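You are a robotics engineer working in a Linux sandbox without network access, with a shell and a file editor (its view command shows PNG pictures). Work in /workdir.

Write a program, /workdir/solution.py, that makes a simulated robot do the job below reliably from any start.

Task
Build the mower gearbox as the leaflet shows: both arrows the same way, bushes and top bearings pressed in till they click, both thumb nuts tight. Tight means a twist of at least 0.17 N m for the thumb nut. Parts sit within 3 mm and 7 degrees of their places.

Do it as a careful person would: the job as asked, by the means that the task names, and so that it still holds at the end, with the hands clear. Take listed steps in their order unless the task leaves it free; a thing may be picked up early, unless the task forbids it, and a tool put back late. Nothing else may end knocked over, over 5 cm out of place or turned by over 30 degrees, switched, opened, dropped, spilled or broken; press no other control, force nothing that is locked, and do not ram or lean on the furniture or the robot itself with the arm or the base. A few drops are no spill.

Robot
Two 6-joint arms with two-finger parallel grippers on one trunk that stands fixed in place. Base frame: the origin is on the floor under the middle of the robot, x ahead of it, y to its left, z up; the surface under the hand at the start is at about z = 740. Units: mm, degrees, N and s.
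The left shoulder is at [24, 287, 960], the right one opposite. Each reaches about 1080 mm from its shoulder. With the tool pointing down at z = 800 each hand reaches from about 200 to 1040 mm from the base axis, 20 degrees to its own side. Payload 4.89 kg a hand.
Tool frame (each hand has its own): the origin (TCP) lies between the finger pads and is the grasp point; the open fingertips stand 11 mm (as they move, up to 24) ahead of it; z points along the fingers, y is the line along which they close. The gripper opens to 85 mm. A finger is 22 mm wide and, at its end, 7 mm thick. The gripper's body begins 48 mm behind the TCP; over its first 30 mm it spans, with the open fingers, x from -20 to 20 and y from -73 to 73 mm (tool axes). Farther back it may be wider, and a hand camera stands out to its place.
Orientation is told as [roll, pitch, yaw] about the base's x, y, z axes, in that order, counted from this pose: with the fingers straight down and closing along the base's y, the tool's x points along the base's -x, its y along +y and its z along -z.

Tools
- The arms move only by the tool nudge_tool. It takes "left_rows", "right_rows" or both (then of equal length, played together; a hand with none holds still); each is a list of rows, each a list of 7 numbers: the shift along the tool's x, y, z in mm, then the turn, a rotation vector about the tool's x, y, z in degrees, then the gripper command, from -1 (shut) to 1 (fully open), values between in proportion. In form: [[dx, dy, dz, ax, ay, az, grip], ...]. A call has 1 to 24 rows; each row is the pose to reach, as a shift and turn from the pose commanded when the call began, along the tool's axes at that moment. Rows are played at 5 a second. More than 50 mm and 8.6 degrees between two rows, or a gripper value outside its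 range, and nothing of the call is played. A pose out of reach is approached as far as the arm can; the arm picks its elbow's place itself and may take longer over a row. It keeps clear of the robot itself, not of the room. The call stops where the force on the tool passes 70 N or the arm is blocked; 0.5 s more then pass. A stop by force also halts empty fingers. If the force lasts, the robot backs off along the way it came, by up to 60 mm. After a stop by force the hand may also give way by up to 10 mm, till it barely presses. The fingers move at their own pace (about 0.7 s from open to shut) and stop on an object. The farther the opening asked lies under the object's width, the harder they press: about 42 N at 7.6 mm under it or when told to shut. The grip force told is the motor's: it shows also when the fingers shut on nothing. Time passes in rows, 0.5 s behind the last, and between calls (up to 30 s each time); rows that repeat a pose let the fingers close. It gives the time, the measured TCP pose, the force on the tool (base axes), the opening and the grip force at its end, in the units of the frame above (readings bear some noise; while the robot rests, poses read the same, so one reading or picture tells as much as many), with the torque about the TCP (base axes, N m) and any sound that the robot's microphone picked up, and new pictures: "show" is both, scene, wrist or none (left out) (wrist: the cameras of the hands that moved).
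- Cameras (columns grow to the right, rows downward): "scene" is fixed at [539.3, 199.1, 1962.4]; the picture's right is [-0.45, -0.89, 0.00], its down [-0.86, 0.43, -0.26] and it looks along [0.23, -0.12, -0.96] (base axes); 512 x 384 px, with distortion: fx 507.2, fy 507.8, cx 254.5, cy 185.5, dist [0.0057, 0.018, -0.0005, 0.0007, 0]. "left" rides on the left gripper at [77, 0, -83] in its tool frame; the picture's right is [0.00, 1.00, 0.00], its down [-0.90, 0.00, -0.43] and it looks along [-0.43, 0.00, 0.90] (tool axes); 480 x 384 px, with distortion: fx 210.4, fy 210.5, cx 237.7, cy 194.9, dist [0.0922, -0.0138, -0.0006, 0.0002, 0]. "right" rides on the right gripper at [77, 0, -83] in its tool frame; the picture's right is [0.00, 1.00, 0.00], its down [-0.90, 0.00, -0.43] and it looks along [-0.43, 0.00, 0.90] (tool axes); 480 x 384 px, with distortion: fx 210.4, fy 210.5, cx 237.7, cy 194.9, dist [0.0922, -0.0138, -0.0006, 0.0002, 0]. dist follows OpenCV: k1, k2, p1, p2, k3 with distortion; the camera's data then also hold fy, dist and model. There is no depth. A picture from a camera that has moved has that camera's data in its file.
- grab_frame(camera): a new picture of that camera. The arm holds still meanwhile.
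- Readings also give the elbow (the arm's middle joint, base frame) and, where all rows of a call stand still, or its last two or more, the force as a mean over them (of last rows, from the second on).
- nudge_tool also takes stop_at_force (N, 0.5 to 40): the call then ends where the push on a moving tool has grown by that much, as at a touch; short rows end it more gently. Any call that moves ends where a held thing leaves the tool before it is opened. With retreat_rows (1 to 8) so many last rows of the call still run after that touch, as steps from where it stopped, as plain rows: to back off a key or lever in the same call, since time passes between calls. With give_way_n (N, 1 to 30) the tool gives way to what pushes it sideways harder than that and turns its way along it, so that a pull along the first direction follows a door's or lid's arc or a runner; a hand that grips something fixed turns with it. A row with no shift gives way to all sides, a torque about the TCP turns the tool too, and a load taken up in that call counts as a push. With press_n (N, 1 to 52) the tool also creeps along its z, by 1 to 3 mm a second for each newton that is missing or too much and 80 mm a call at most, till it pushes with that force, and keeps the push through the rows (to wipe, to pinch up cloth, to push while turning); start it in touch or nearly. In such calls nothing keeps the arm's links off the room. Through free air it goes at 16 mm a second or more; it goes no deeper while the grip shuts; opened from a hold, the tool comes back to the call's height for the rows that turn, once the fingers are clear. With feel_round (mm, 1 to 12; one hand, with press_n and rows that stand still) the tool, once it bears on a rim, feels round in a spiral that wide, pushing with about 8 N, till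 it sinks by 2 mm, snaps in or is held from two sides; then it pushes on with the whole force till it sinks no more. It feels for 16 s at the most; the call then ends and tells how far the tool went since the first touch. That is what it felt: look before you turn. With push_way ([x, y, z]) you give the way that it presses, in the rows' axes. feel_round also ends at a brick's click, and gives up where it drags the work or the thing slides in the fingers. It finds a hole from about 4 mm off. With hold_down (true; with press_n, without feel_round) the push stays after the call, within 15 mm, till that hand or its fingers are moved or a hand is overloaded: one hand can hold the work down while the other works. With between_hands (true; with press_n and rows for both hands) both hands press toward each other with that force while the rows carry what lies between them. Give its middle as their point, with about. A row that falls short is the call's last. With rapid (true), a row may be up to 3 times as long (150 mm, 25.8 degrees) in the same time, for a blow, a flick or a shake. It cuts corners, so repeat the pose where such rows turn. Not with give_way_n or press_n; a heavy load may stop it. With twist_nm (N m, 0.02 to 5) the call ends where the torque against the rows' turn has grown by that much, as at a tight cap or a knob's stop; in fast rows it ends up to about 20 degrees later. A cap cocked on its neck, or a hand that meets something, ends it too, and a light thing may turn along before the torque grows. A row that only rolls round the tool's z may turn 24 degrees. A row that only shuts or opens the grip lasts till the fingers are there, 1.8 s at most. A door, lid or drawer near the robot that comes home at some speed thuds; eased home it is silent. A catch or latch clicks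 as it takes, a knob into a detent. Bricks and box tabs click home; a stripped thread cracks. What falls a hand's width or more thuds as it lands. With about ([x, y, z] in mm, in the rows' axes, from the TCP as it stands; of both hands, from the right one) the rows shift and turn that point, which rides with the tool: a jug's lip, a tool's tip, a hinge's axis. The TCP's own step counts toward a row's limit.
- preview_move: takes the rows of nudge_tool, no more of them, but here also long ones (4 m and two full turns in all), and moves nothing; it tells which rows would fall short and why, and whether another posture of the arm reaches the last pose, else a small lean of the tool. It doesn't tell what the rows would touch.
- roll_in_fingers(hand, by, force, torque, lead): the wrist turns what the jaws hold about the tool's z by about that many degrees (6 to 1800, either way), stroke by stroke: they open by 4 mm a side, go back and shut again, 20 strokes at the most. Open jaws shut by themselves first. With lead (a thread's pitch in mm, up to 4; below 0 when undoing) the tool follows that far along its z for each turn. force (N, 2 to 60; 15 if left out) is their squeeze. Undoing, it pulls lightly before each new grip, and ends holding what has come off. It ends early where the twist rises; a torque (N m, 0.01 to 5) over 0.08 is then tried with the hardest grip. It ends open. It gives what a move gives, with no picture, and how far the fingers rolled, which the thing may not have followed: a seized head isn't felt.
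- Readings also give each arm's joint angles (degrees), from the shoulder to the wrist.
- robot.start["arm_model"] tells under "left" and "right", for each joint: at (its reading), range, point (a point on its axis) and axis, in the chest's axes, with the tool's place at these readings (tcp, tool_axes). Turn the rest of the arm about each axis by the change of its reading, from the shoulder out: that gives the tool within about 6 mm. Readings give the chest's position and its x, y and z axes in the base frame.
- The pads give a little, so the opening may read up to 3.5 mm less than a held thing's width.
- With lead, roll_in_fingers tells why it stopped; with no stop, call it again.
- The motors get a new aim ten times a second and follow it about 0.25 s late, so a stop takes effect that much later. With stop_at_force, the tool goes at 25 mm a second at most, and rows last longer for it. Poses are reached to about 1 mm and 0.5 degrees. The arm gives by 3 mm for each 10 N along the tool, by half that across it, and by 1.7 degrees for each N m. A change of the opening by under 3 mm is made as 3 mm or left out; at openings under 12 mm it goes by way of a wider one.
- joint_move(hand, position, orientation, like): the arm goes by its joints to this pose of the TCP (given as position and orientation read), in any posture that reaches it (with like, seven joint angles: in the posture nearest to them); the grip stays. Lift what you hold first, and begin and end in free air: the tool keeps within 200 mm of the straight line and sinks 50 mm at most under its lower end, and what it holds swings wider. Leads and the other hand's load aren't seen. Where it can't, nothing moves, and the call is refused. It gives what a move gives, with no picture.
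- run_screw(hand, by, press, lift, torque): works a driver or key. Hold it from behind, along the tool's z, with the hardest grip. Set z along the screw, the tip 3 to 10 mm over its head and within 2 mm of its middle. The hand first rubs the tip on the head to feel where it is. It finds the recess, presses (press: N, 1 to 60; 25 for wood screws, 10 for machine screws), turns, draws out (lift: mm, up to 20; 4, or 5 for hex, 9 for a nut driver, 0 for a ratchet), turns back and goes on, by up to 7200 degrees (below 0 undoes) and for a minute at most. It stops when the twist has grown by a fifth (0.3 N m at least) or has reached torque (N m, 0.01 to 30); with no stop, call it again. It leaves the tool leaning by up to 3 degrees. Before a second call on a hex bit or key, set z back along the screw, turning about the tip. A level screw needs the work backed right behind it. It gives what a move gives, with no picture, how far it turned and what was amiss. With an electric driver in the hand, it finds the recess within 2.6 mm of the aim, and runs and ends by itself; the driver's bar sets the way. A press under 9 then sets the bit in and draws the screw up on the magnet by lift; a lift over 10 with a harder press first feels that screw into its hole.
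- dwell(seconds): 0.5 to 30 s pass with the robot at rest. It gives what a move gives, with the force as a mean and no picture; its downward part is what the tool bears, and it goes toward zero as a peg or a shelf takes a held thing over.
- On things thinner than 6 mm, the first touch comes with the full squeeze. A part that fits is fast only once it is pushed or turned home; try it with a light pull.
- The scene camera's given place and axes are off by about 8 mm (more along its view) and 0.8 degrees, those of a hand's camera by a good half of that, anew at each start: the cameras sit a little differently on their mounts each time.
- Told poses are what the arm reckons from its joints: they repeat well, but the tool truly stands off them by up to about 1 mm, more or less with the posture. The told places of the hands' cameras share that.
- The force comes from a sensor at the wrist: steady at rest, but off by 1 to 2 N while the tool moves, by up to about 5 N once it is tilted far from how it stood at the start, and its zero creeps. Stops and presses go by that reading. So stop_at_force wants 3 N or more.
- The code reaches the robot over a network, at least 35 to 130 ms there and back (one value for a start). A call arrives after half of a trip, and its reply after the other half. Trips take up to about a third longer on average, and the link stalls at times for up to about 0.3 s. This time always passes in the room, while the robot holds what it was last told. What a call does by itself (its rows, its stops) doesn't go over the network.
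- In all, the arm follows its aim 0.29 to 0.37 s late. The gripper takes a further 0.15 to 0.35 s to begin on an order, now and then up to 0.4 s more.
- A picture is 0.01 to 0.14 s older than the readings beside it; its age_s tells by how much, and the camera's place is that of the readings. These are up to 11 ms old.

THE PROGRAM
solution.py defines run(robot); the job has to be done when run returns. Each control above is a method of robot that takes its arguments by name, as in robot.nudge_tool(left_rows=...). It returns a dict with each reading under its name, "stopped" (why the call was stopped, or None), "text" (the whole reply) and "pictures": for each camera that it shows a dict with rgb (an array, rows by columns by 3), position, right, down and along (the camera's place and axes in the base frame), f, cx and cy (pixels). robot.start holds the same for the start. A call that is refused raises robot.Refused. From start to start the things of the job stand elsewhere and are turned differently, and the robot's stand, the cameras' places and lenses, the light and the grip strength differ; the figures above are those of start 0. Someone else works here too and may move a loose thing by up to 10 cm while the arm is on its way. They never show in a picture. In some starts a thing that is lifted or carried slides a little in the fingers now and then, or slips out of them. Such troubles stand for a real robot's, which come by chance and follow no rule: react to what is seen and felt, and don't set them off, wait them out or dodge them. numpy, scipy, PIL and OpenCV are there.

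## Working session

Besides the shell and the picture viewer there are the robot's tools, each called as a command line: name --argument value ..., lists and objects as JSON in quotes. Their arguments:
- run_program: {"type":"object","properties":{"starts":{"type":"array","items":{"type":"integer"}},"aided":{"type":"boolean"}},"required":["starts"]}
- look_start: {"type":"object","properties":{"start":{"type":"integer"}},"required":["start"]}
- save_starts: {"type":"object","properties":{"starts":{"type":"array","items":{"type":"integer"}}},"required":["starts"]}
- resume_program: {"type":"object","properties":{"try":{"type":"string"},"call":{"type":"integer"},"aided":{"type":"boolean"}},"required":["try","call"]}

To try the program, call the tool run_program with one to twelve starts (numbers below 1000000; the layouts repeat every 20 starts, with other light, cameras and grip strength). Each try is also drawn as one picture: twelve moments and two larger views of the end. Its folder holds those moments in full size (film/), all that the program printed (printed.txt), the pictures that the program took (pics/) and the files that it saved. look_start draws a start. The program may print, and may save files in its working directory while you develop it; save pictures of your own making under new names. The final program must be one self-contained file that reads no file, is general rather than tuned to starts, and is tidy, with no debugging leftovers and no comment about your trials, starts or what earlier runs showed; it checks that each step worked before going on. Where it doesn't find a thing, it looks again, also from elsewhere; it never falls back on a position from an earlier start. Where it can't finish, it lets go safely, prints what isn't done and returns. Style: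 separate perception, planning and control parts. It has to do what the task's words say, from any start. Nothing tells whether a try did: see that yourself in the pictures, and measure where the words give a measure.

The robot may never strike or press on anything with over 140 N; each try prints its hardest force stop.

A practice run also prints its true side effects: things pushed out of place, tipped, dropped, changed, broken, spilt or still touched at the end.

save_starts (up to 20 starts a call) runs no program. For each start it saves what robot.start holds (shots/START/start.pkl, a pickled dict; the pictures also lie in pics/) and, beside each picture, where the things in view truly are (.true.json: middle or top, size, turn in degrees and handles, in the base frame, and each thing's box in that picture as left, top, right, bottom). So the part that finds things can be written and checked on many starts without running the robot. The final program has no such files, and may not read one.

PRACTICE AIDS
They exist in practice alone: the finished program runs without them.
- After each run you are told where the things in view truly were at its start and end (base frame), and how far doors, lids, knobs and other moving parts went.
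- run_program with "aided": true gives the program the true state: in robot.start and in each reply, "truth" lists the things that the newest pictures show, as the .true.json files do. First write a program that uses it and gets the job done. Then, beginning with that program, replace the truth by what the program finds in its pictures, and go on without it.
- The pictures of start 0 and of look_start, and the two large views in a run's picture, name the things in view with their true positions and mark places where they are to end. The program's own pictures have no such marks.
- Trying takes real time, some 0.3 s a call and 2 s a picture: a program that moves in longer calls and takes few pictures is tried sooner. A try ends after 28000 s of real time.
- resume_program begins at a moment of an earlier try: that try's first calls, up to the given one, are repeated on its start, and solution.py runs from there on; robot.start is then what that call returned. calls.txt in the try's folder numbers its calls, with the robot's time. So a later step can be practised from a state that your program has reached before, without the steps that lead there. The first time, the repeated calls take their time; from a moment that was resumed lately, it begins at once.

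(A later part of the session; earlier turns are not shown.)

```bash
cd /workdir; cat src/20_reach.py src/22_scene.py
```

```text
# ----------------------------------------------------------------------------------------------
# Planning: reach and room
# ----------------------------------------------------------------------------------------------

EYE_IN_TOOL = np.array([77.0, 0.0, -83.0])
FULL_OPENING, PAD_HALF, PAD_LENGTH = 85.0, 11.0, 34.0
WRIST_RADIUS = 55.0


class Reach:
    """What one arm reaches in its working posture, from the lengths of its links."""

    def __init__(self, model, chest):
        point, axis = np.array(model['point']) + chest, np.array(model['axis'])
        self.shoulder = point[0]
        self.upper = np.linalg.norm(np.cross(point[3] - point[1], axis[1]))
        self.fore = np.linalg.norm(np.cross(point[4] - point[3], axis[1]))
        self.offset = (point[6] - point[0]) @ axis[1]
        self.link = abs((point[6] - point[5]) @ axis[5])
        self.hand = abs((np.array(model['tcp']) + chest - point[5]) @ axis[6])

    def azimuth(self, point):
        """The heading of the arm when its last joint is over a point."""
        out = point - self.shoulder
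        return np.degrees(np.arctan2(out[1], out[0]) - np.arcsin(np.clip(self.offset / np.hypot(out[0], out[1]), -1, 1)))

    def wrist(self, pose):
        """The places of the wrist's three joints, from the hand to the forearm's end."""
        last = pose.position - self.hand * pose.axes[:, 2]
        across = heading(self.azimuth(last) + 90)
        link = np.cross(pose.axes[:, 2], across)
        middle = last - self.link * link / np.linalg.norm(link)
        return np.array([last, middle, middle - self.offset * across])

    def solve(self, pose):
        """The elbow's bend and the wrist's roll."""
        last, middle, first = self.wrist(pose)
        span, link = first - self.shoulder, last - middle
        bend = (span @ span - self.upper ** 2 - self.fore ** 2) / (2 * self.upper * self.fore)
        return np.degrees([np.arccos(np.clip(bend, -1, 1)), np.arctan2(-pose.axes[:, 1] @ link, -pose.axes[:, 0] @ link)])

    def holds(self, pose, bend=20.0):
        elbow, roll = self.solve(pose)
        return bend <= elbow <= 135 and abs(roll) <= 168

    def unwound(self, pose):
        """The same pose, with its yaw counted as the wrist has to roll."""
        azimuth = self.azimuth(pose.position - self.hand * pose.axes[:, 2])
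        return replace(pose, yaw=azimuth + wrap(pose.yaw - azimuth))

    def nearest(self, pose, bend=16.0):
        """The pose, drawn towards the shoulder till the arm reaches it."""
        inward = (self.shoulder - pose.position) * [1, 1, 0]
        step = 3 * inward / np.linalg.norm(inward)
        for _ in range(150):
            if self.solve(pose)[0] >= bend:
                break
            pose = pose.moved(step)
        return pose


def eye_at(place, yaw, tilt):
    """The tool pose that brings the camera to a place."""
    turned = Pose(np.array(place, float), yaw, tilt)
    return turned.moved(-turned.axes @ EYE_IN_TOOL)


def sighting(target, distance, yaw, tilt, slant=20.0):
    """The tool pose whose camera sees a target from so far, along a ray that slants so much from the fingers."""
    ray = Pose(target, yaw, tilt).axes @ [-np.sin(np.radians(slant)), 0, np.cos(np.radians(slant))]
    return eye_at(target - distance * ray, yaw, tilt)


def line(start, goal, step, turn=8.0):
    """Evenly spaced poses from just after start up to goal."""
    shift, swing, lean = goal.position - start.position, goal.yaw - start.yaw, goal.tilt - start.tilt
    count = int(np.ceil(max(np.linalg.norm(shift) / step, np.hypot(swing, lean) / turn, 1e-6)))
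    return [Pose(start.position + shift * t, start.yaw + swing * t, start.tilt + lean * t) for t in np.arange(1, count + 1) / count]


def prism(half, corner, top, bottom=0.0):
    """Points on the top and the walls of an upright block with rounded corners."""
    half = np.array(half, float)
    grid = np.stack(np.meshgrid(*(np.linspace(-h, h, int(h / 3) + 2) for h in half), indexing='ij'), -1)
    core = np.clip(grid, corner - half, half - corner)
    grid = core + (grid - core) * corner / np.maximum(np.linalg.norm(grid - core, axis=-1, keepdims=True), corner)
    rim = np.concatenate([grid[0], grid[-1], grid[1:-1, 0], grid[1:-1, -1]])
    layers = [np.insert(grid.reshape(-1, 2), 2, top, 1)] + [np.insert(rim, 2, z, 1) for z in np.arange(top - 7, bottom, -7)]
    return np.concatenate(layers)


def column(radius, top, bottom=0.0):
    return prism((radius, radius), radius, top, bottom)


def part_points(part):
    kind = part.kind
    if part.tilt % 180 == 0 or kind in RINGS:
        points = np.concatenate([column(radius, top, bottom) for bottom, top, radius in kind.tiers])
    else:
        points = np.arange(0, kind.height + 1, 4)[:, None, None] * UP + column(kind.radius, 0)
    return points.reshape(-1, 3) @ part.axes.T + part.origin


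BODY = BODY_MIDDLE * heading(0)
STUD_POINTS = np.concatenate([column(4, STUD_TOP) + along * heading(0) for along in STUDS])
BASE_POINTS = np.r_[prism(BASE_HALF, 12, FLANGE_TOP) + BODY, prism(COVER_HALF, 25, DECK_TOP, FLANGE_TOP) + BODY, STUD_POINTS]
COVER_POINTS = np.r_[prism(COVER_HALF, 25, COVER_SHOULDER), prism((106, 21), 14, COVER_TOP, COVER_SHOULDER)] + BODY
RACK_POINTS = prism(RACK_HALF, 1, RACK_TOP)


@dataclass
class Scene:
    """What is known of the bench: where things stand and how far the gearbox is built."""
    base: Frame = None
    cover: Frame = None           # as long as it is loose
    rack: Frame = None
    leaflet: tuple = None
    loose: list = field(default_factory=list)
    filled: list = field(default_factory=list)
    covered: bool = False
    doubted: list = field(default_factory=list)    # BASE, COVER and parts, where they have to be found again
    felt: list = field(default_factory=list)       # places where the hand has met something unseen
    suspected: list = field(default_factory=list)  # the places where a part that is searched for may be
    disproved: list = field(default_factory=list)  # parts that the fingers did not find as they had been seen

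    def gearbox_outline(self, eye):
        return gearbox_outline(eye, self.filled, self.covered)

    def in_seat(self, seat):
        return Part(seat.kind, self.base.point(seat.along, 0, seat.height))

    def parts(self, *left_out):
        return [part for part in self.loose if part not in left_out] + [self.in_seat(seat) for seat in self.filled]

    def astray(self, part):
        """Whether a loose part has fallen over, or is on the gearbox, where it may be cocked or in the way."""
        return bool(part.tilt) or beside(part.foot, self.base, BASE_HALF) < part.kind.radius - 3

    def on_thread(self, seat):
        """The loose nut that has dropped onto the thread of this seat's stud, if there is one."""
        seated = self.in_seat(seat).foot
        return next((part for part in self.loose if part.kind is seat.kind is NUT and apart(part.foot, seated) < 4 and part.foot[2] > seated[2] + 3), None)

    def leaflet_points(self):
        if not self.leaflet:
            return np.zeros((0, 3))
        right, left = self.leaflet
        along = (left - right) / apart(left, right)
        edge = right + np.arange(-20, apart(left, right) + 20, 10)[:, None] * along
        return np.concatenate([edge + z * (UP + 0.42 * np.cross(along, UP)) for z in np.arange(0, 270, 12)])

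    def obstacles(self, *left_out):
        """Points on everything that the hand must not hit."""
        points = [self.leaflet_points()] + [part_points(part) for part in self.parts(*left_out) + self.suspected]
        points += [column(2, place[2] - BENCH_Z) + np.r_[place[:2], BENCH_Z] for place in self.felt]
        if self.rack:
            points.append(self.rack.world(RACK_POINTS))
        if self.base and BASE not in left_out:
            points.append(self.base.world(np.r_[BASE_POINTS, COVER_POINTS + DECK_TOP * UP] if self.covered else BASE_POINTS))
        if self.cover and COVER not in left_out:
            points.append(self.cover.world(COVER_POINTS))
        return np.concatenate(points)

    def ground(self, part, change=None):
        """Where this part can have got to."""
        points = replace(self, loose=[], suspected=[], leaflet=None, felt=[], filled=[seat for seat in self.filled if seat.kind not in SHAFTS]).obstacles()
        perches = [Part(part.kind, self.base.point(seat.along, 0, height)) for seat in SEATS if seat.kind is part.kind and seat not in self.filled
                   for height in np.arange(seat.height, seat.height + 13, 2.0)]
        if self.rack and part.kind in SHAFTS:
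            perches += [Part(part.kind, self.rack.point(x, 0, RACK_FLOOR)) for x in RACK_HOLES]
        return Ground(self.base, points, self.leaflet_points(), perches, self.parts(part), self.disproved, change)

    def move_rack(self, rack):
        for part in self.loose:
            if part.kind in SHAFTS and not part.tilt and min(apart(part.foot, self.rack.point(x)) for x in RACK_HOLES) < 8:
                part.foot = rack.world(self.rack.local(part.foot))
        self.rack = rack

    def missing(self, kinds=RINGS):
        """One entry for each part that is neither built in nor known to be on the bench."""
        return [kind for kind in kinds for _ in range(kind.count - sum(thing.kind is kind for thing in self.loose + self.filled))]

    def news(self, places):
        """Those of the places seen where no part is known to stand."""
        bodies = [(frame, half) for frame, half in ((self.base, BASE_HALF), (self.cover, COVER_HALF)) if frame]
        return [place for place in places if all(beside(place[0].part.foot, *body) > 3 for body in bodies)
                and all(apart(place[0].part.foot, part.foot) > 10 for part in self.loose)]

    def add_missing(self, places):
        self.loose += [sighting.part for sighting in identify(self.news(places), self.missing())]

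    def note_moved(self, places):
        """Takes in parts that a picture shows in a new place and no longer in their old one."""
        unseen = [part for part in self.loose if all(apart(place[0].part.foot, part.foot) > 10 for place in places)]
        for best, *_ in self.news(places):
            near = [part for part in unseen if part.kind is best.part.kind and not part.tilt and apart(part.foot, best.part.foot) < 115]
            if near and best.agreement > 0.6:
                part = min(near, key=lambda part: apart(part.foot, best.part.foot))
                unseen.remove(part)
                part.foot = best.part.foot

    def disprove(self, part):
        self.doubted.append(part)
        self.disproved.append(replace(part))

    def misses(self, part):
        """How often the fingers have failed to take a part about where it is."""
        return sum(other.kind is part.kind and apart(other.foot, part.foot) < 20 for other in self.disproved)

    def lose(self, kind, place, yaw=0.0):
        """Notes that a thing has left the hand or its seat there, so that it is looked for."""
        place = np.r_[place[:2], BENCH_Z]
        if kind is COVER:
            self.cover = Frame(place - BODY_MIDDLE * heading(yaw), yaw)
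            self.doubted.append(COVER)
        else:
            self.loose.append(Part(kind, place))
            self.doubted.append(self.loose[-1])


@dataclass(frozen=True)
class Hold:
    """How a thing sits in the hand."""
    kind: Shape
    width: float
    middle: np.ndarray    # the thing's middle in the tool's frame
    tilt: float           # the tool's tilt where the thing is taken or set down
    lean: float = 0.0     # the thing's own tilt there
    slack: float = 4.5    # how much narrower it may turn out to be
    play: float = 8.0     # the gap between it and each open finger

    @property
    def opening(self):
        return min(self.width + 2 * self.play, FULL_OPENING)

    @property
    def tips(self):
        """How high the fingertips' lowest corner is over the thing's foot."""
        cos, sin, _ = heading(self.tilt)
        x, _, z = self.middle
        return self.kind.depth(self.lean) + x * sin - PAD_HALF * abs(sin) - (fingertip_lead(self.width) - z) * cos

    @property
    def hover(self):
        """The rise that brings the fingertips well over the thing."""
        return self.kind.top(self.lean) - self.tips + 13

    @property
    def box(self):
        half = np.array([COVER_HALF[0] if self.kind is COVER else self.kind.radius, self.kind.radius, self.kind.height / 2])
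        return np.array([np.c_[-half, half]])

    def pose(self, foot, yaw):
        turned = Pose(foot + self.kind.depth(self.lean) * UP, yaw, self.tilt)
        return turned.moved(-turned.axes @ self.middle)

    def turned(self, angle):
        return replace(self, tilt=self.tilt - angle, lean=self.lean - angle)

    def slid(self, along):
        """The hold that lies so much farther towards the thing's top."""
        return replace(self, middle=self.middle - along * attitude(0.0, self.lean)[:, 2] @ Pose(UP, 0.0, self.tilt).axes)


def upright_hold(kind, tilt, height=None):
    """The hold on a standing thing. A leaning finger is set so that its lowest corner ends at the height."""
    aside = np.clip(tilt / 4, -5, 5)
    tips = (height or kind.grip_height) + (PAD_HALF - abs(aside)) * abs(heading(tilt)[1])
    middle = np.array([aside, 0, fingertip_lead(2 * kind.tiers[-1][2])]) + Pose(UP, 0.0, tilt).axes[2] * (kind.height / 2 - tips)
    return Hold(kind, 2 * kind.tiers[-1][2], middle, tilt)


@lru_cache(maxsize=None)
def turning_hold(kind, tilt, lean, turn):
    """The hold across a fallen part's widest tier that grips most of it, even if the part lies a little off.

    The fingertips stay clear of the floor; a part that is only laid on its side may then drop by a few mm.
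    Gives None if there is no such hold.
    """
    bottom, top, radius = max(kind.tiers, key=lambda tier: tier[2])
    lead = fingertip_lead(2 * radius)
    middles = level_grid(30, 0.5)[:, [0, 2, 1]] + (lead - 10) * UP
    holds = Hold(kind, 2 * radius, middles.T, tilt, lean)
    before, after = holds.tips, holds.turned(turn).tips
    clear = (before > 0.7) & (after > (-0.5 if lean == turn else -6))
    middles, before, after = middles[clear], before[clear], after[clear]
    to_tool, gripped = Pose(UP, 0.0, tilt).axes, []
    line = (np.linspace(bottom + 0.5, top - 0.5, 40) - kind.height / 2)[:, None] * attitude(0.0, lean)[:, 2]
    for off in (-1.2, 1.2):
        x, _, z = (middles + ((line + off * heading(0)) @ to_tool)[:, None]).T
        gripped.append((top - bottom - 1) * ((np.abs(x) < PAD_HALF) & (z < lead) & (z > lead - PAD_LENGTH)).mean(1))
    gripped = np.min(gripped, 0)
    scores = np.minimum(gripped, 12) + 0.2 * (np.minimum(before, 4) + np.minimum(after, 3)) - 0.03 * np.linalg.norm(middles - (lead - 8) * UP, axis=1)
    scores[gripped < 3.5] = -np.inf
    return replace(holds, middle=middles[scores.argmax()]) if np.isfinite(scores).any() else None


def gap_to_boxes(points, boxes):
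    out = np.maximum(np.maximum(boxes[:, :, 0] - points[:, None], points[:, None] - boxes[:, :, 1]), 0)
    return np.sqrt((out * out).sum(2).min(initial=1e6))


def room(reach, poses, opening, obstacles, hold=None, least=-1.0, floor=BENCH_Z):
    """How near the wrist, the hand and its load come to the obstacles and the floor. The count ends once that is under least."""
    hand, gap = np.array([box for each in np.atleast_1d(opening) for box in hand_boxes(each)]), 40.0
    for pose in poses:
        solids = [(hand, pose.position, pose.axes)]
        if hold:
            solids.append((hold.box, pose.position + pose.axes @ hold.middle, attitude(pose.yaw, pose.tilt - hold.tilt + hold.lean)))
        for boxes, place, axes in solids:
            lowest = place[2] + (boxes * axes[2][:, None]).min(2).sum(1).min()
            near = obstacles[obstacles[:, 2] > lowest - gap]
            near = near[np.abs(near[:, :2] - place[:2]).max(1) < 200]
            gap = min(gap, lowest - floor, gap_to_boxes((near - place) @ axes, boxes))
        joints = reach.wrist(pose)
        joints = np.r_[joints, (joints[1:] + joints[:-1]) / 2]
        near = obstacles[obstacles[:, 2] > joints[:, 2].min() - WRIST_RADIUS - gap]
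        gap = min(gap, np.linalg.norm(near[:, None] - joints, axis=2).min(initial=1e3) - WRIST_RADIUS, joints[:, 2].min() - WRIST_RADIUS - BENCH_Z)
        if gap < least:
            break
    return gap


def room_to_descend(reach, hold, foot, yaw, obstacles):
    """The room for the open hand on its way straight down to a thing; below 0 if the arm does not reach it so."""
    pose = hold.pose(foot, yaw)
    if not (reach.holds(pose) and reach.holds(pose.raised(max(hold.hover, 34)))):
        return -1.0
    higher = obstacles[obstacles[:, 2] > foot[2] + hold.tips - 0.8]
    return room(reach, [pose.raised(rise) for rise in (0, 12, 25, 40, 60)], hold.opening, higher, least=3, floor=0)
```

```bash
cd /workdir; cat src/24_plans.py src/30_arm.py
```

```text
# ----------------------------------------------------------------------------------------------
# Planning: routes, looks, grasps and places
# ----------------------------------------------------------------------------------------------

TILTS = (0, -10, -19, -28, -36, -44)
STEEPEST_MOUNT = 20
LEAST_TILT, MOST_TILT = -52, 38
STROKE_HOVER = 50


def plan_route(reach, start, goal, openings, obstacles):
    """The lowest clear way up, across and down for an empty hand. Gives the three legs as lists of poses, or None."""
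    goal, routes = reach.unwound(goal), []
    for height in max(start.position[2], goal.position[2]) + np.arange(0, 240, 12):
        corners = [start, start.at_height(height), goal.at_height(height), goal]
        legs = [[reach.nearest(pose) for pose in line(a, b, step, 19)] for a, b, step in zip(corners, corners[1:], (40, 65, 35))]
        poses = [start] + sum(legs, [])
        aside = [pose for a, b in zip(poses, poses[1:]) for pose in line(a, b, 12, 7)
                 if all(apart(pose.position, end.position) + abs(pose.yaw - end.yaw) + abs(pose.tilt - end.tilt) > 3 for end in (start, goal))]
        routes.append((room(reach, aside, openings, obstacles, least=6), legs))
        if routes[-1][0] >= 14:
            break
    gap, legs = max(routes, key=lambda route: route[0])
    return legs if gap >= 6 else None


def plan_carry(reach, start, goal, hold, obstacles):
    """Like plan_route, for a loaded hand. The way is slow and keeps low, so that a part that slips out stays on the bench."""
    goal, levels = reach.unwound(goal), min(start.position[2], goal.position[2]) + np.arange(0, 300, 10)
    track = [start] + line(start, goal.at_height(start.position[2]), 18, 10)
    needed = np.array([next((z for z in levels if room(reach, [reach.nearest(pose.at_height(z))], hold.width, obstacles, hold, floor=BENCH_Z + 18) >= 14), np.nan)
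                       for pose in track])
    needed[[0, -1]] = np.maximum(needed[[0, -1]], [start.position[2], goal.position[2]])
    if np.isnan(needed).any():
        return None
    steps = np.abs(np.subtract.outer(*2 * [np.arange(len(track))]))
    across = [pose.at_height(z) for pose, z in zip(track, (needed - 22 * np.maximum(steps - 1, 0)).max(1))]
    return [[reach.nearest(pose) for pose in leg] for leg in (line(start, across[0], 20), across[1:], line(across[-1], goal, 20))]


def plan_look(reach, target, yaw, tilt, distances, opening, obstacles, slants=(-6, 0, 9, 18), free_sight=False):
    """A pose so turned whose camera sees the target as squarely and nearly as may be. Gives its cost and the pose."""
    options = sorted((abs(slant + tilt) + 0.2 * (distance - distances[0]), distance, slant) for distance in distances for slant in slants)
    higher = obstacles[obstacles[:, 2] > target[2] + 8] - target
    higher = higher[np.hypot(higher[:, 0], higher[:, 1]) > 14]
    for cost, distance, slant in options:
        pose = sighting(target, distance, yaw, tilt, slant)
        if reach.holds(pose) and room(reach, [pose], opening, obstacles) >= 14:
            way = (pose.position + pose.axes @ EYE_IN_TOOL - target) / distance
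            if not free_sight or np.linalg.norm(np.cross(higher, way), axis=1).min(initial=99) > 12:
                return cost, pose
    return None


def plan_overviews(arms, target, obstacles, close=False):
    """Arms and poses for pictures round a point, the best one first and the others from other sides."""
    distances, slants = ((150, 175, 200), (25, 34)) if close else ((220, 260), (18, 30))
    options = []
    for arm, turn, tilt in itertools.product(arms, np.arange(-160, 161, 20), (0, -15, -30, -44)):
        look = plan_look(arm.reach, target, arm.reach.azimuth(target) + turn, tilt, distances, FULL_OPENING, obstacles, slants=slants, free_sight=close)
        if look and look[1].position[2] > BENCH_Z + 55:
            eye = look[1].position + look[1].axes @ EYE_IN_TOOL
            distance = np.linalg.norm(eye - target)
            options.append((0.3 * abs(tilt) + 0.2 * distance + 25 * arm.parked, arm, look[1], (eye - target) / distance))
    chosen = []
    while options and len(chosen) < 3:
        def cost(option):
            return option[0] - 120 * min([0.65] + [np.linalg.norm(option[3] - other[3]) for other in chosen])

        chosen.append(options.pop(int(np.argmin([cost(option) for option in options]))))
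    return [(arm, pose) for _, arm, pose, _ in sorted(chosen, key=lambda option: (option[1].parked, option[1].reach.unwound(option[2]).yaw))]


@dataclass
class Grasp:
    """A way to take a thing: with which arm, how, and from where to look at it first."""
    cost: float
    arm: object
    hold: Hold
    yaw: float
    look: Pose = None
    along: float = BODY_MIDDLE    # where the base or the cover is taken
    turn: float = 0.0             # how far a fallen part is then turned towards upright


def cheapest(grasps):
    return min(filter(None, grasps), key=lambda grasp: grasp.cost, default=None)


def effort(arm, yaw, gap):
    return 4 * max(14 - gap, 0) + 0.04 * abs(yaw - arm.pose.yaw) + 10 * arm.parked


def plan_grasp(arms, part, holds, obstacles, usable=lambda arm, hold: True):
    """The best grasp of a standing part, with the first of the holds that its place allows."""
    top = part.foot + part.kind.height * UP
    for hold in holds:
        grasps = []
        for arm in arms:
            yaws = arm.reach.azimuth(part.foot) + np.arange(-165, 166, 15)
            gaps = [(yaw, gap) for yaw in yaws if (gap := room_to_descend(arm.reach, hold, part.foot, yaw, obstacles)) >= 4]
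            for yaw, gap in gaps if gaps and usable(arm, hold) else []:
                look = (plan_look(arm.reach, top, yaw, hold.tilt, (135, 160, 190), hold.opening, obstacles, free_sight=True)
                        or plan_look(arm.reach, top, yaw, hold.tilt, (220,), hold.opening, obstacles))
                if look:
                    grasps.append(Grasp(abs(hold.tilt) + look[0] + effort(arm, yaw, gap), arm, hold, yaw, look[1]))
        if grasps:
            return cheapest(grasps)
    return None


def square_grasps(part, turning):
    """The holds across a fallen part's axis, each with the tool's yaw, the turn towards upright that it allows, and a cost."""
    kind = part.kind
    ways = [(part.yaw, part.tilt), (part.yaw + 180, -part.tilt)]
    if kind.alike_both_ways and kind is not NUT:
        ways += [(part.yaw + 180, 180 - part.tilt), (part.yaw, part.tilt - 180)]
    if part.tilt == 180:
        ways = itertools.product(np.arange(0, 360, 20), (180, -180))
    for yaw, lean in ways:
        turn = float(np.clip(lean, -90, 90)) * turning
        alongs = (0, 15, 28) if kind in SHAFTS and abs(lean) < 93 else (0,)
        for tilt in np.unique(np.linspace(LEAST_TILT + max(turn, 0), MOST_TILT + min(turn, 0), 7).round()):
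            hold = turning_hold(kind, tilt, round(lean, 1), round(turn, 1))
            for along in alongs if hold else ():
                yield hold.slid(along), yaw, turn, 0.5 * (abs(tilt) + abs(tilt - turn) + abs(lean - turn) + along)


def rough_grasps(part):
    """The holds that are not square to a fallen part's axis: the fingers push it straight as they shut."""
    kind = part.kind
    for askew, tilt in itertools.product(np.arange(7.5, 360, 7.5), TILTS):
        cos, sin, _ = np.abs(heading(askew))
        width = 2 * kind.radius * (cos if kind in RINGS else 1 / max(cos, 0.1)) + min(kind.height, 30) * sin
        if width < 72 and (kind in RINGS or sin < 0.6):
            hold = Hold(kind, width, np.array([np.clip(tilt / 3, -9, 9), 0, 0]), tilt, part.tilt, width - 8)
            yield replace(hold, middle=hold.middle + Pose(UP, 0.0, tilt).axes[2] * (hold.tips - 1.8)), part.yaw + askew, 0.0, abs(tilt) + 60 * sin


def best_with_room(arms, part, options, obstacles, plays=(8.0, 4.0)):
    grasps = []
    for (hold, yaw, turn, cost), arm in itertools.product(options, arms):
        for play in plays:
            gap = room_to_descend(arm.reach, replace(hold, play=play), part.foot, yaw, obstacles)
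            if gap >= 3:
                grasps.append(Grasp(cost + effort(arm, yaw, gap) + 8 * (8 - play), arm, replace(hold, play=play), yaw, turn=turn))
                break
    return cheapest(grasps)


def plan_turn(arms, part, obstacles):
    """A grasp of a fallen part with which it can be turned towards upright, or at least be carried to a better place."""
    options = square_grasps(part, True), square_grasps(part, False), rough_grasps(part)
    return next(filter(None, (best_with_room(arms, part, each, obstacles) for each in options)), None)


def plan_shift(arms, part, obstacles):
    """A grasp with which a part, however it lies, can be carried to a better place."""
    kind = part.kind
    if part.tilt:
        return plan_turn(arms, part, obstacles)
    heights = (3.5,) * (kind in RINGS and not kind.cores) + (kind.grip_height,)
    return plan_grasp(arms, part, [upright_hold(kind, tilt, height) for tilt in TILTS for height in heights], obstacles)


def ways_out(part, obstacles):
    """The level shifts along which a part is free to go, each with a cost that is low where it ends in the open and in good reach."""
    points = part_points(part)
    walls, things = cKDTree(obstacles[obstacles[:, 2] > part.foot[2] + 1]), cKDTree(obstacles[:, :2])
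    for way, length in itertools.product(np.arange(0, 360, 15), (25, 45, 70)):
        shift = length * heading(way)
        gaps = [walls.query(points + share * shift)[0].min() for share in np.linspace(0, 1, length // 4)]
        if min(gaps) > min(gaps[0], 4) - 1:
            x, y, _ = part.foot + shift
            open_by = min(things.query((points + shift)[:, :2])[0].min(), 25)
            on_top = things.query((x, y))[0] < 5
            yield 0.3 * abs(x - 800) + 0.3 * max(abs(y) - 450, 0) + 30 * on_top - 2 * open_by, way, shift


def plan_stroke(arms, part, obstacles):
    """A stroke of the shut fingers, behind a part or else on it, that draws it out into the open.

    Gives the arm, the pose where the stroke begins and its shift, or None.
    """
    own, top = part_points(part), part.kind.top(part.tilt)
    holds = [(0, 2.5, np.arange(8, 80, 3)), (10, top - 5, np.arange(8, 80, 3)), (40, top - 2, [0])]
    options = [(cost + hold[0] + 0.5 * abs(tilt), way + turn, tilt, shift, *hold[1:]) for cost, way, shift in ways_out(part, obstacles)
               for turn in (0, 90, 180, 270) for tilt in (0, -20, -35, -48) for hold in holds]
    for (_, yaw, tilt, shift, height, backs), arm in itertools.product(sorted(options, key=lambda option: option[0]), arms):
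        tips = Pose(part.foot + (height + PAD_HALF * abs(heading(tilt)[1])) * UP, yaw, tilt)
        starts = (tips.moved(-fingertip_lead(0) * tips.axes[:, 2] - back * shift / np.linalg.norm(shift)) for back in backs)
        start = next((start for start in itertools.takewhile(arm.reach.holds, starts) if len(backs) == 1 or room(arm.reach, [start], 0, own, floor=0) >= 4), None)
        if start:
            shift = shift * (1 + 6 / np.linalg.norm(shift))
            poses = [start] + line(start, start.moved(shift), 8) + [end.raised(rise) for end in (start, start.moved(shift)) for rise in (15, 30, STROKE_HOVER)]
            higher = obstacles[obstacles[:, 2] > part.foot[2] + 1]
            if all(map(arm.reach.holds, poses)) and room(arm.reach, poses, 0, higher, least=3, floor=0) >= 3:
                return arm, start, shift
    return None


def plan_mount(reach, scene, seat, hold, part):
    """The tool's yaw for putting a part into its seat, and the pose from which to measure the gearbox first."""
    base, options = scene.base, []
    obstacles, others, foot = scene.obstacles(), scene.obstacles(part), base.point(seat.along, 0, seat.height)
    on_axis = np.linalg.norm((others - foot)[:, :2], axis=1) < 5.5
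    thinned = np.where(on_axis[:, None], others * UP + foot * [1, 1, 0], others) - 3 * UP
    target = base.point(0.6 * seat.along, 0, DECK_TOP + scene.covered * COVER_TOP)
    for turn in np.arange(0, 360, 15):
        yaw, askew = base.yaw + turn, abs((turn + 90) % 180 - 90)
        swings = (0, -16, 16) if seat.teeth else (0,)
        if all(reach.holds(hold.pose(foot + rise * UP, yaw + swing)) for swing in swings for rise in (0, seat.entries[0] - seat.height + 10)):
            gap = room_to_descend(reach, hold, foot, yaw, thinned)
            look = gap >= 4 and plan_look(reach, target, yaw, hold.tilt, (185, 210, 235, 260, 290), hold.opening, obstacles, (0, 8, 16))
            if look:
                options.append((0.3 * askew + look[0] + 4 * max(12 - gap, 0), yaw, look[1]))
    return min(options, key=lambda option: option[0])[1:] if options else None


def plan_press(arms, scene, seat):
    """The first of the arms that can press on a part upright, its yaw, and a pose from which to measure the gearbox."""
    base, obstacles = scene.base, scene.obstacles()
    over = base.point(seat.along, 0, seat.height + seat.kind.height + 60)
    for arm in arms:
        poses = [arm.reach.unwound(Pose(over, base.yaw + turn)) for turn in (0, 180)]
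        for pose in sorted(poses, key=lambda pose: abs(pose.yaw - arm.pose.yaw)):
            if arm.reach.holds(pose, 18):
                target = base.point(0.6 * seat.along, 0, DECK_TOP + scene.covered * COVER_TOP)
                look = plan_look(arm.reach, target, pose.yaw, 0, (185, 210, 240, 270), 32, obstacles, slants=(0, 8, 16, 24))
                if look:
                    return arm, pose.yaw, look[1]
    return None


def plan_set_down(arm, scene, takers, banned=None):
    """A free spot for the part in the hand, where one of the takers reaches it well. Gives the spot and the tool's yaw."""
    obstacles, hold = scene.obstacles(), replace(arm.hold, play=8.0)

    def can_be_turned_up(spot, yaw):
        laid = Part(hold.kind, spot, yaw, hold.lean)
        return not hold.lean or all(best_with_room(takers, laid, square_grasps(replace(laid, yaw=yaw + off), True), obstacles, (12.0,)) for off in (0, -15, 15))

    spots = np.array([(x, y, BENCH_Z) for x in np.arange(BENCH_FRONT + 50, 900, 12) for y in np.arange(-570, 571, 12)])
    gaps = cKDTree(obstacles[:, :2]).query(spots[:, :2])[0] - hold.kind.radius
    tall = cKDTree(obstacles[obstacles[:, 2] > BENCH_Z + 40, :2]).query(spots[:, :2])[0]
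    allowed = ~banned(spots, hold.kind.radius) if banned else True
    may_fall = hold.lean != 0 or hold.kind in SHAFTS
    for spacing in (60, 45, 26) if may_fall else (26,):
        free = allowed & (gaps > spacing) & (tall > spacing + 45) & (spots[:, 0] > BENCH_FRONT + 2 * spacing - 10)
        for spot in sorted(spots[free], key=lambda spot: apart(spot, arm.position) + 1.5 * max(BENCH_FRONT + 120 - spot[0], 0)):
            if any(taker.reach.solve(Pose(spot + 120 * UP))[0] >= 32 + 20 * may_fall for taker in takers):
                for yaw in sorted(arm.reach.azimuth(spot) + np.arange(-160, 161, 20), key=lambda yaw: abs(yaw - arm.pose.yaw)):
                    if room_to_descend(arm.reach, hold, spot, yaw, obstacles) >= 7 and can_be_turned_up(spot, yaw):
                        return spot, yaw
    return None


def swept_gap(points, frame, half, shift):
    """How near a sliding body comes to each point."""
    return np.min([beside(points - t * shift, frame, half) for t in np.linspace(0, 1, 2 + int(np.linalg.norm(shift) / 12))], 0)


def plan_slides(frame, half, suits, fixed, movable):
    """Shifts that bring the base or the cover to a place that suits, the easiest first, each with the parts in its way."""
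    fixed = fixed[beside(fixed, frame, half) < 330]
    fixed = fixed[np.unique(np.round(fixed[:, :2] / 5), axis=0, return_index=True)[1]]
    feet, radii = np.array([part.foot for part in movable]).reshape(-1, 3), np.array([part.kind.radius for part in movable])
    fixed_gap, loose_gap = np.minimum(beside(fixed, frame, half) - 2, 12), np.minimum(beside(feet, frame, half) - radii - 1, 12)
    slides = []
    for shift in level_grid(260, 10):
        moved = frame.moved(shift)
        front = min(moved.point(BODY_MIDDLE + x, y)[0] for x in (-half[0], half[0]) for y in (-half[1], half[1]))
        if front > BENCH_FRONT + 10 and (beside(fixed, moved, half) > 22).all() and suits(moved):
            if (swept_gap(fixed, frame, half, shift) >= fixed_gap).all():
                blocking = (swept_gap(feet, frame, half, shift) - radii < loose_gap) | (beside(feet, moved, half) - radii < 16)
                slides.append((100 * blocking.sum() + np.linalg.norm(shift), shift, list(itertools.compress(movable, blocking))))
    return [slide[1:] for slide in sorted(slides, key=lambda slide: slide[0])]


def builders(arms, base, bend):
    """The arms that reach both studs with the tool upright."""
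    poses = [Pose(base.point(along, 0, STUD_TOP + 45)) for along in STUDS]
    return [arm for arm in arms if all(arm.reach.solve(pose)[0] >= bend for pose in poses)]


def plan_body_grasp(arms, body, frame, alongs, steepest, obstacles, usable):
    """The best grasp across the base or the cover, at one of these places along it."""
    top = frame.point(BODY_MIDDLE, 0, body.height)
    for tilt in (tilt for tilt in (0, -8, 8, -16, 16, -24, -32, -40) if abs(tilt) <= steepest):
        hold, grasps = upright_hold(body, tilt), []
        for arm, along, yaw in itertools.product(arms, alongs, (frame.yaw, frame.yaw + 180)):
            gap = room_to_descend(arm.reach, hold, frame.point(along), yaw, obstacles)
            if gap >= 5 and usable(arm, hold, frame.point(along), yaw):
                look = plan_look(arm.reach, top, yaw, tilt, (200, 230, 260), hold.opening, obstacles, slants=(-4, 4, 12, 20))
                grasps.append(Grasp((look[0] if look else 40) + 0.3 * abs(along - BODY_MIDDLE) + 3 * max(12 - gap, 0), arm, hold, yaw, look and look[1], along))
        for grasp in sorted(grasps, key=lambda grasp: grasp.cost):
            looks = [grasp.look] if grasp.look else [pose for _, pose in plan_overviews([grasp.arm], top, obstacles)]
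            if looks:
                return replace(grasp, look=looks[0])
    return None


def survey_poses(arm, shift):
    """Three rows of poses from which a hand's camera sees its half of the bench."""
    ys = np.array((590, 410, 230, 50) if arm.outward > 0 else (-560, -390, -220, -60)) + shift[1]

    def facing_out(x, y, z, tilt):
        return eye_at([x + shift[0], y, z], arm.reach.azimuth(np.array([x - 40.0, y, 900])) + 160 * arm.outward, tilt)

    poses = [eye_at([685 + shift[0], y, 990], 0, -10) for y in ys]
    poses += [facing_out(810, y, 990, -12) for y in ys[::-1]] + [facing_out(930, y, 1015, -28) for y in ys]
    return [arm.reach.nearest(pose, 20) for pose in poses]


def calibration_poses(arm, target):
    """Poses that show the base from all round, so that the camera's mount can be told from the base's place."""
    poses = []
    for roll, side in ((155, -1), (155, 1), (80, 1), (80, -1), (0, -1), (0, 1), (-80, 1), (-80, -1), (-155, -1), (-155, 1)):
        yaw = arm.reach.azimuth(target) + arm.outward * roll
        pose = sighting(target, 230, yaw, -20 if abs(roll) > 100 else 0, 22).moved(70 * side * heading(yaw + 90))
        poses.append(arm.reach.nearest(pose.at_height(max(pose.position[2], 884)), 22))
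    return poses


# ----------------------------------------------------------------------------------------------
# Control: one arm
# ----------------------------------------------------------------------------------------------

class Setback(Exception):
    """A step went wrong in a way that another attempt may mend."""


class Unfinished(Exception):
    """The job cannot go on."""


class Arm:
    """Moves one arm. It keeps track of the pose last commanded, from which the robot counts each call's rows."""

    def __init__(self, robot, side, sounds):
        self.robot, self.side, self.sounds = robot, side, sounds
        self.outward = 1 if side == 'left' else -1
        self.reach = Reach(robot.start['arm_model'][side], np.array(robot.start['chest position']))
        self.camera = Camera()
        self.opening, self.hold, self.parked = FULL_OPENING, None, False
        self.read(robot.start)
        self.aim_where_it_is()

    def read(self, reply):
        self.stopped = reply.get('stopped') or ''
        self.position = np.array(reply[f'{self.side}_position'], float)
        self.axes = Rotation.from_euler('xyz', reply[f'{self.side}_orientation'], degrees=True).as_matrix() @ TOOL_DOWN
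        self.force = np.array(reply[f'{self.side}_wrist_force'], float)
        self.width = reply[f'{self.side}_grip_width']
        self.sounds += [word for line in re.findall(r'heard: (.*)', reply.get('text', '')) for word in re.findall(r'\w+', line)]

    def call(self, control, **arguments):
        self.parked = False
        try:
            self.read(getattr(self.robot, control)(**arguments))
        except self.robot.Refused as refusal:
            raise Setback(f'the robot refused a move: {refusal}') from None

    def aim_where_it_is(self):
        self.aim, self.arrivals = (self.position, self.axes), 1

    def refine_aim(self, pose):
        """Averages out what is left of the doubt about the commanded pose since the last stop."""
        self.arrivals = min(self.arrivals + 1, 8)
        turn = Rotation.from_matrix(self.axes @ pose.axes.T).as_rotvec() / self.arrivals
        self.aim = pose.position + (self.position - pose.position) / self.arrivals, Rotation.from_rotvec(turn).as_matrix() @ pose.axes

    @property
    def pose(self):
        place, axes = self.aim
        yaw = np.degrees(np.arctan2(-axes[0, 1], axes[1, 1]))
        return self.reach.unwound(Pose(place, yaw, np.degrees(np.arctan2(axes[:, 2] @ heading(yaw), -axes[2, 2]))))

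    @property
    def held_foot(self):
        return self.position + self.axes @ self.hold.middle - self.hold.kind.depth(self.hold.lean) * UP

    @property
    def tips_z(self):
        return self.position[2] - fingertip_lead(self.width)

    def row(self, pose):
        place, axes = self.aim
        turn = Rotation.from_matrix(axes.T @ pose.axes).as_rotvec(degrees=True)
        return [float(value) for value in (*axes.T @ (pose.position - place), *turn, 2 * self.opening / FULL_OPENING - 1)]

    def follow(self, poses, **options):
        """Plays the poses as rows and tells whether the last was reached."""
        for first in range(0, len(poses), 24):
            chunk = poses[first:first + 24]
            self.call('nudge_tool', **{f'{self.side}_rows': [self.row(pose) for pose in chunk]}, **options)
            halted = self.stopped and 'hold nothing' not in self.stopped
            if halted or 'press_n' in options or np.linalg.norm(self.position - chunk[-1].position) > 4:
                self.aim_where_it_is()
                return False
            self.refine_aim(chunk[-1])
        return True

    def move(self, goal, step=25.0, **options):
        """Goes straight to a pose. A push that ends on the way counts as a lost load, so the move is taken up again."""
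        for _ in range(3):
            arrived = self.follow(line(self.pose, self.reach.unwound(goal), step), **options)
            if arrived or 'left the tool' not in self.stopped:
                break
        return arrived

    def rise(self, height, step=15.0, **options):
        return self.move(self.reach.nearest(self.pose.raised(height)), step, **options)

    def set_opening(self, opening):
        self.opening = float(np.clip(opening, 0, FULL_OPENING))
        self.follow([self.pose] * 2)

    def look(self):
        picture = self.robot.grab_frame(camera=self.side)['pictures'][self.side]
        return View(picture, self.camera, self.position, self.axes, self.width)
```

```bash
cd /workdir; cat src/32_crew.py src/38_scout.py
```

```text
# ----------------------------------------------------------------------------------------------
# Control: handling things
# ----------------------------------------------------------------------------------------------

TOUCH = 4.0
PRESS_OPENING = 13.5
NUT_TORQUE = 0.26


def descent(start, end, careful, fast=4.5):
    """Falling heights from start to end, close together round the careful ones."""
    heights = [max(start, end + 0.1)]
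    while heights[-1] > end:
        ahead = min((heights[-1] - height for height in careful if heights[-1] > height - 3), default=99)
        heights.append(max(heights[-1] - np.clip(ahead - 2, 1.0, fast), end))
    return heights[1:]


class Crew:
    """Both arms among the things on the bench. One works while the other stands aside."""

    def __init__(self, robot, scene):
        self.scene, self.sounds = scene, []
        self.arms = [Arm(robot, side, self.sounds) for side in ('left', 'right')]

    def heard(self, sound):
        """Whether the microphone has picked up this sound since it was last asked for."""
        count = len(self.sounds)
        self.sounds[:] = [each for each in self.sounds if each != sound]
        return len(self.sounds) < count

    def travel(self, arm, goal, opening=None):
        opening = arm.opening if opening is None or arm.hold else opening
        for _ in range(3):
            plan, load = (plan_carry, arm.hold) if arm.hold else (plan_route, [arm.opening, opening])
            legs = plan(arm.reach, arm.pose, goal, load, self.scene.obstacles())
            if legs is None:
                raise Setback(f'the {arm.side} arm finds no clear way')
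            up, across, down = (leg + leg[-1:] for leg in legs)
            if opening != arm.opening:
                if not arm.follow(up, rapid=True):
                    continue
                arm.opening, up = opening, []
            arrived = arm.follow(up + across + down, rapid=True)
            self.check_hold(arm)
            if arrived:
                return
        raise Setback(f'the {arm.side} arm is held up on its way')

    def park(self, arm):
        if not arm.parked:
            self.travel(arm, Pose(np.array([560.0, 520.0 * arm.outward, 1000.0])))
            arm.parked = True

    def go(self, arm, goal, opening=None):
        for other in self.arms:
            if other is not arm:
                self.park(other)
        self.travel(arm, goal, opening)

    def look_from(self, arm, pose, opening=None):
        self.go(arm, pose, opening)
        return arm.look()

    def check_hold(self, arm):
        hold = arm.hold
        if hold and 'left the tool' in arm.stopped:
            arm.follow([arm.pose] * 4)
        if hold and abs(arm.width - hold.width) > 3.5:
            self.scene.lose(hold.kind, arm.held_foot, arm.pose.yaw)
            self.let_go(arm, hold.opening, 20)
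            raise Setback(f'the {hold.kind.name} has slipped out of the fingers')

    def close_on(self, arm, hold, foot, yaw):
        """Comes down round a thing and shuts the fingers on it. For a very low grip, the fingertips first feel for the floor."""
        pose = hold.pose(foot, yaw)
        self.go(arm, pose.raised(hold.hover), hold.opening)
        if abs(arm.width - hold.opening) > 3:
            arm.set_opening(hold.opening)
        growth = (fingertip_lead(hold.width) - fingertip_lead(hold.opening)) * heading(hold.tilt)[0]
        floor = -hold.tips - growth
        end, careful = (floor - 2.5, [floor]) if hold.tips < 2.5 else (0.0, [])
        if not arm.follow([pose.raised(height) for height in descent(hold.hover, end, careful, 3.5)], stop_at_force=4.5):
            if arm.position[2] - pose.position[2] > max(careful, default=0.0) + 2.8:
                tips = [arm.position + arm.axes @ [0, side * (arm.width / 2 + 4), fingertip_lead(arm.width)] for side in (-1, 1)]
                self.scene.felt[:] = tips
                arm.move(pose.raised(hold.hover), 15)
                raise Setback('the fingers met something on their way down')
            arm.move(pose.at_height(arm.position[2] + growth + 0.7))
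        arm.set_opening(0)
        if not -hold.slack < arm.width - hold.width < 2.5:
            self.let_go(arm, hold.opening, hold.hover)
            raise Setback(f'the fingers did not find the {hold.kind.name}')

    def pick(self, arm, hold, foot, yaw):
        self.close_on(arm, hold, foot, yaw)
        middle = arm.axes.T @ (foot + hold.kind.depth(hold.lean) * UP - arm.position)
        arm.hold = replace(hold, width=arm.width, middle=middle * [1, 0, 1])

    def lift(self, arm):
        hold, start = arm.hold, arm.pose
        lifted = arm.rise(34, 6, stop_at_force=20)
        self.check_hold(arm)
        if not lifted and arm.position[2] < start.position[2] + 25:
            arm.move(start, 4, stop_at_force=TOUCH)
            self.scene.lose(hold.kind, arm.held_foot, arm.pose.yaw)
            self.let_go(arm, hold.opening, hold.hover)
            raise Setback(f'the {hold.kind.name} is caught on something')

    def let_go(self, arm, opening, rise):
        arm.hold = None
        arm.set_opening(opening)
        arm.rise(rise)

    def lower(self, arm, place, yaw, end, careful):
        """Lowers the load over a place till it touches or its foot is at the height end. Gives the height reached."""
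        start = arm.held_foot[2] - place[2]
        poses = [arm.hold.pose(place + height * UP, yaw) for height in descent(start, end, careful)]
        if not arm.follow(poses, stop_at_force=TOUCH + (arm.hold.kind is COVER)):
            self.check_hold(arm)
            arm.move(arm.hold.pose(np.r_[place[:2], arm.held_foot[2] + 0.3], yaw))
        self.check_hold(arm)
        return arm.held_foot[2] - place[2]

    def set_down(self, arm, spot, yaw):
        hold = arm.hold
        self.go(arm, hold.pose(spot + 34 * UP, yaw))
        landing = max(-hold.tips, 0)
        height = self.lower(arm, spot, yaw, landing - 3.5, [landing])
        if height > landing + 6 + 6 * len(self.scene.felt):
            self.scene.felt.append(spot + height * UP)
            arm.rise(20)
            raise Setback(f'something is in the way where the {hold.kind.name} was to stand')
        self.let_go(arm, hold.opening, hold.hover)

    def coax(self, arm):
        """Pushes lightly on a part that sticks in a mouth. If it bears on the rim instead, it feels its way in."""
        start = arm.position[2]
        arm.follow([arm.pose] * 8, press_n=8, push_way=[float(value) for value in -arm.axes[2]])
        self.check_hold(arm)
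        if arm.position[2] > start - 3:
            arm.follow([arm.pose] * 2, press_n=8, feel_round=4, push_way=[float(value) for value in -arm.axes[2]])
            self.check_hold(arm)

    def insert(self, arm, seat, base, yaw):
        """Lowers the part in the hand into its seat. Tells whether it was felt to arrive, rather than just to be well in."""
        hold, place = arm.hold, base.point(seat.along)
        rest = THREAD_START if seat.kind is NUT else seat.height + 1.5 * seat.snaps
        gates = seat.entries + (seat.teeth,) * bool(seat.teeth)
        over = hold.pose(place + (gates[0] + 10) * UP, yaw)
        self.go(arm, over)
        free, turned, easings, coaxings = arm.force, yaw, 3, 2
        swings = [8, -8, 16, -16, 4, -4, 12, -12]
        while (height := self.lower(arm, place, turned, rest - 4.5, (*gates, rest, rest - 2))) > rest + 2.3:
            push = (arm.force - free) * [1, 1, 0]
            if np.linalg.norm(push) > 1.6 and easings:
                place, easings = place + 0.2 * push, easings - 1
            elif height < gates[-1] - 5:
                return False
            elif height < seat.teeth + 4 and swings:
                arm.move(hold.pose(place + (height + 1.5) * UP, turned))
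                turned = yaw + swings.pop(0)
                arm.move(hold.pose(place + (height + 1.5) * UP, turned))
            elif coaxings and height > seat.teeth + 4:
                self.coax(arm)
                place, coaxings = np.r_[arm.held_foot[:2], place[2]], coaxings - 1
            else:
                break
        if height > rest + 2.3 or (height < rest - 3.8 and arm.force[2] < free[2] + 2):
            arm.move(arm.pose.at_height(over.position[2]), 5)
            self.check_hold(arm)
            if seat.kind is NUT and height < rest:
                arm.hold = replace(hold, lean=180.0)
                raise Setback('the thumb nut does not catch the thread this way up')
            raise Setback(f'the {seat.kind.name} does not go into its place')
        return True

    def bear_on(self, arm, top, yaw):
        """Sets the nearly shut fingers on a part's top, a shaft between them. Gives how far over top they touch."""
        def tips_at(height):
            return Pose(top + (height + fingertip_lead(PRESS_OPENING)) * UP, yaw)

        self.go(arm, tips_at(36), 32)
        if arm.move(tips_at(14), 6, stop_at_force=TOUCH):
            arm.set_opening(PRESS_OPENING)
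            arm.follow([tips_at(height) for height in descent(14, -3.5, [1], 2.5)], stop_at_force=TOUCH)
        return arm.tips_z - top[2]

    def press(self, arm, forces):
        """Pushes down harder step by step till something snaps in. Tells whether it did."""
        for force in forces:
            arm.follow([arm.pose] * 6, press_n=force)
            if self.heard('snap'):
                return True
        return False

    def withdraw(self, arm):
        arm.rise(4)
        arm.set_opening(32)
        arm.rise(32)

    def screw_down(self, arm):
        """Turns the nut between the fingers down its stud. Tells whether it got tight."""
        arm.hold = None
        for _ in range(5):
            arm.call('roll_in_fingers', hand=arm.side, by=1800, force=15, torque=NUT_TORQUE, lead=THREAD_PITCH)
            arm.aim_where_it_is()
            arm.opening = arm.width
            if 'twist' in arm.stopped or arm.tips_z < BENCH_Z + NUT_SEATS[0].height + 1:
                break
        return 'rose to the torque' in arm.stopped

    def stroke(self, arm, start, shift):
        """Draws the shut fingers along from a pose, or from where they touch over it. Gives the shift that was made."""
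        self.go(arm, start.raised(STROKE_HOVER), 0)
        arm.move(start, 3.5, stop_at_force=TOUCH)
        arm.move(arm.pose.moved(shift), 5, stop_at_force=6)
        shift = (arm.position - start.position) * [1, 1, 0]
        arm.rise(STROKE_HOVER)
        return shift

    def slide(self, frame, grasp, shift):
        """Draws the base or the cover over the bench. Gives the frame where it should be then."""
        arm, hold = grasp.arm, grasp.hold
        self.close_on(arm, hold, frame.point(grasp.along), grasp.yaw)
        start = arm.pose
        arm.follow(line(start, start.moved(shift), 5), stop_at_force=18)
        shift = (arm.position - start.position) * [1, 1, 0]
        self.let_go(arm, hold.opening, 30)
        return frame.moved(shift)


# ----------------------------------------------------------------------------------------------
# Control: looking
# ----------------------------------------------------------------------------------------------

SURVEY_SHIFTS = ((0, 0), (40, -80), (-35, 60))


class Scout:
    """Looks for things with the hands' cameras and keeps the scene up to date."""

    def __init__(self, crew):
        self.crew, self.scene, self.arms = crew, crew.scene, crew.arms
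        self.shifts, self.measured_by, self.reference = itertools.cycle(SURVEY_SHIFTS), None, None

    def survey(self):
        """Pictures of the whole bench, from other places each time."""
        shift, views = next(self.shifts), []
        for arm in self.arms[::-1]:
            own = [self.crew.look_from(arm, pose, FULL_OPENING) for pose in survey_poses(arm, shift)]
            if not arm.camera.wood.any():
                learn_wood(own)
            views += own
        return views

    def views_round(self, point):
        return [self.crew.look_from(arm, pose, FULL_OPENING) for arm, pose in plan_overviews(self.arms, point, self.scene.obstacles())]

    def close_ups(self, guess):
        looks = plan_overviews(self.arms, guess.middle, self.scene.obstacles(), close=True)
        return [self.crew.look_from(arm, pose, FULL_OPENING) for arm, pose in looks]

    def widening_looks(self, place):
        """Sets of pictures: first of a place, then of the whole bench."""
        for look in (partial(self.views_round, place + 20 * UP), self.survey) * 2:
            if views := look():
                yield views

    def take_stock(self):
        """Finds the base, learns the cameras' mounts on it, and then finds everything else."""
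        scene, views = self.scene, self.survey()
        base = find_body(views, base_outline, greyness, 12, BASE_HALF, (-12.0, -6.0, 0.0, 6.0, 12.0))
        if base is None:
            raise Setback('the base is not in sight')
        for arm in self.arms:
            own = [self.crew.look_from(arm, pose) for pose in calibration_poses(arm, np.r_[base.point(BODY_MIDDLE)[:2], BENCH_Z + DECK_TOP])]
            base = calibrate(own, base)
            if base is None:
                raise Setback(f'the {arm.side} camera gives no steady place for the base')
            views += own
        for view in views:
            view.mount(view.camera.error)
        scene.base, scene.leaflet = base, find_leaflet(views, base)
        self.add_missing(views)
        for _ in range(2):
            if scene.missing() or not scene.cover or not scene.rack:
                self.add_missing(self.survey())

    def add_missing(self, views):
        scene = self.scene
        scene.cover = scene.cover or find_body(views, cover_outline, redness, COVER_SHOULDER, COVER_HALF)
        if not scene.rack and (rack := find_rack(views)):
            scene.rack = rack
            scene.loose += [Part(seat.kind, rack.point(x, 0, RACK_FLOOR)) for x, seat in zip(RACK_HOLES, SHAFT_SEATS)]
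        scene.add_missing(find_rings(views))

    def confirm_part(self, part, grasp):
        """Measures a standing part from close by, and takes in what has changed round it."""
        view = self.crew.look_from(grasp.arm, grasp.look, grasp.hold.opening)
        foot = locate_part(view, part.kind, part.foot, 8)
        if foot is None:
            self.scene.doubted.append(part)
            raise Setback(f'the {part.kind.name} is not where it was')
        part.foot = foot
        self.scene.note_moved(find_rings([view]))

    def measure(self, body, arm, pose, opening=None):
        """Measures the base or the cover with this arm's camera."""
        scene, view = self.scene, self.crew.look_from(arm, pose, opening)
        frame = track_body(view, *((scene.gearbox_outline, scene.base) if body is BASE else (cover_outline, scene.cover)))
        if frame is None:
            scene.doubted.append(body)
            raise Setback(f'the {body.name} is not where it was')
        setattr(scene, body.name, frame)
        if body is BASE:
            self.measured_by = arm
        return frame

    def take_reference(self, arm, yaw):
        """Takes a picture of the whole gearbox, against which a part that falls on it will show."""
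        pose = arm.reach.nearest(sighting(self.scene.base.point(BODY_MIDDLE, 0, DECK_TOP), 300, yaw, 0, 14))
        look = partial(self.crew.look_from, arm, pose, FULL_OPENING)
        self.reference = look(), look

    def change(self):
        if self.reference:
            before, look_again = self.reference
            return Change(before, look_again())
        return None

    def settle_doubts(self):
        """Finds again whatever has been missed or dropped."""
        doubted = self.scene.doubted
        while doubted:
            thing = doubted[0]
            search = self.search_part if isinstance(thing, Part) else self.search_body
            search(thing)
            doubted[:] = [other for other in doubted if other is not thing]

    def search_body(self, body):
        scene = self.scene
        if body is COVER:
            signs = cover_outline, redness, COVER_SHOULDER, COVER_HALF, (0.0, 9.0, 18.0)
        elif scene.covered:
            signs = scene.gearbox_outline, redness, DECK_TOP + COVER_SHOULDER, COVER_HALF
        else:
            signs = scene.gearbox_outline, greyness, 12, BASE_HALF
        last = getattr(scene, body.name) or scene.base
        for views in self.widening_looks(last.place):
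            if frame := find_body(views, *signs):
                raised = frame.place[2] > BENCH_Z + 4
                setattr(scene, body.name, frame if raised else Frame(np.r_[frame.place[:2], BENCH_Z], frame.yaw))
                self.measured_by = None
                return
        raise Unfinished(f'the {body.name} cannot be found')

    def search_part(self, part):
        """Finds a part that may have moved or fallen over, and how it lies. The longer it takes, the less sure a sighting need be."""
        scene, change, found = self.scene, self.change(), []
        for sure, views in zip((1.05, 0.85, 0.75, 0.65), self.widening_looks(part.foot)):
            if part.kind in SHAFTS and scene.rack:
                scene.move_rack(track_rack(views, scene.rack) or scene.rack)
            ground = scene.ground(part, change)
            guesses = [guess.part for guess in find_strays(views, part.kind, part.foot, ground)]
            scene.suspected = guesses[:4] + ground.perches * (part.kind in SHAFTS)
            for guess in [guess for guess in guesses if not any(alike(guess, each.part) for each in found)][:2]:
                close = self.close_ups(guess)
                found.append(examine(close if len(close) > 1 else close + views, guess, ground))
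                if found[-1].score > 1.05:
                    break
            best = max(found, key=lambda sighting: sighting.score, default=None)
            if best and best.score > sure:
                part.settle_as(best.part)
                scene.suspected = []
                return
        scene.loose.remove(part)
        raise Unfinished(f'the {part.kind.name} cannot be found')
```

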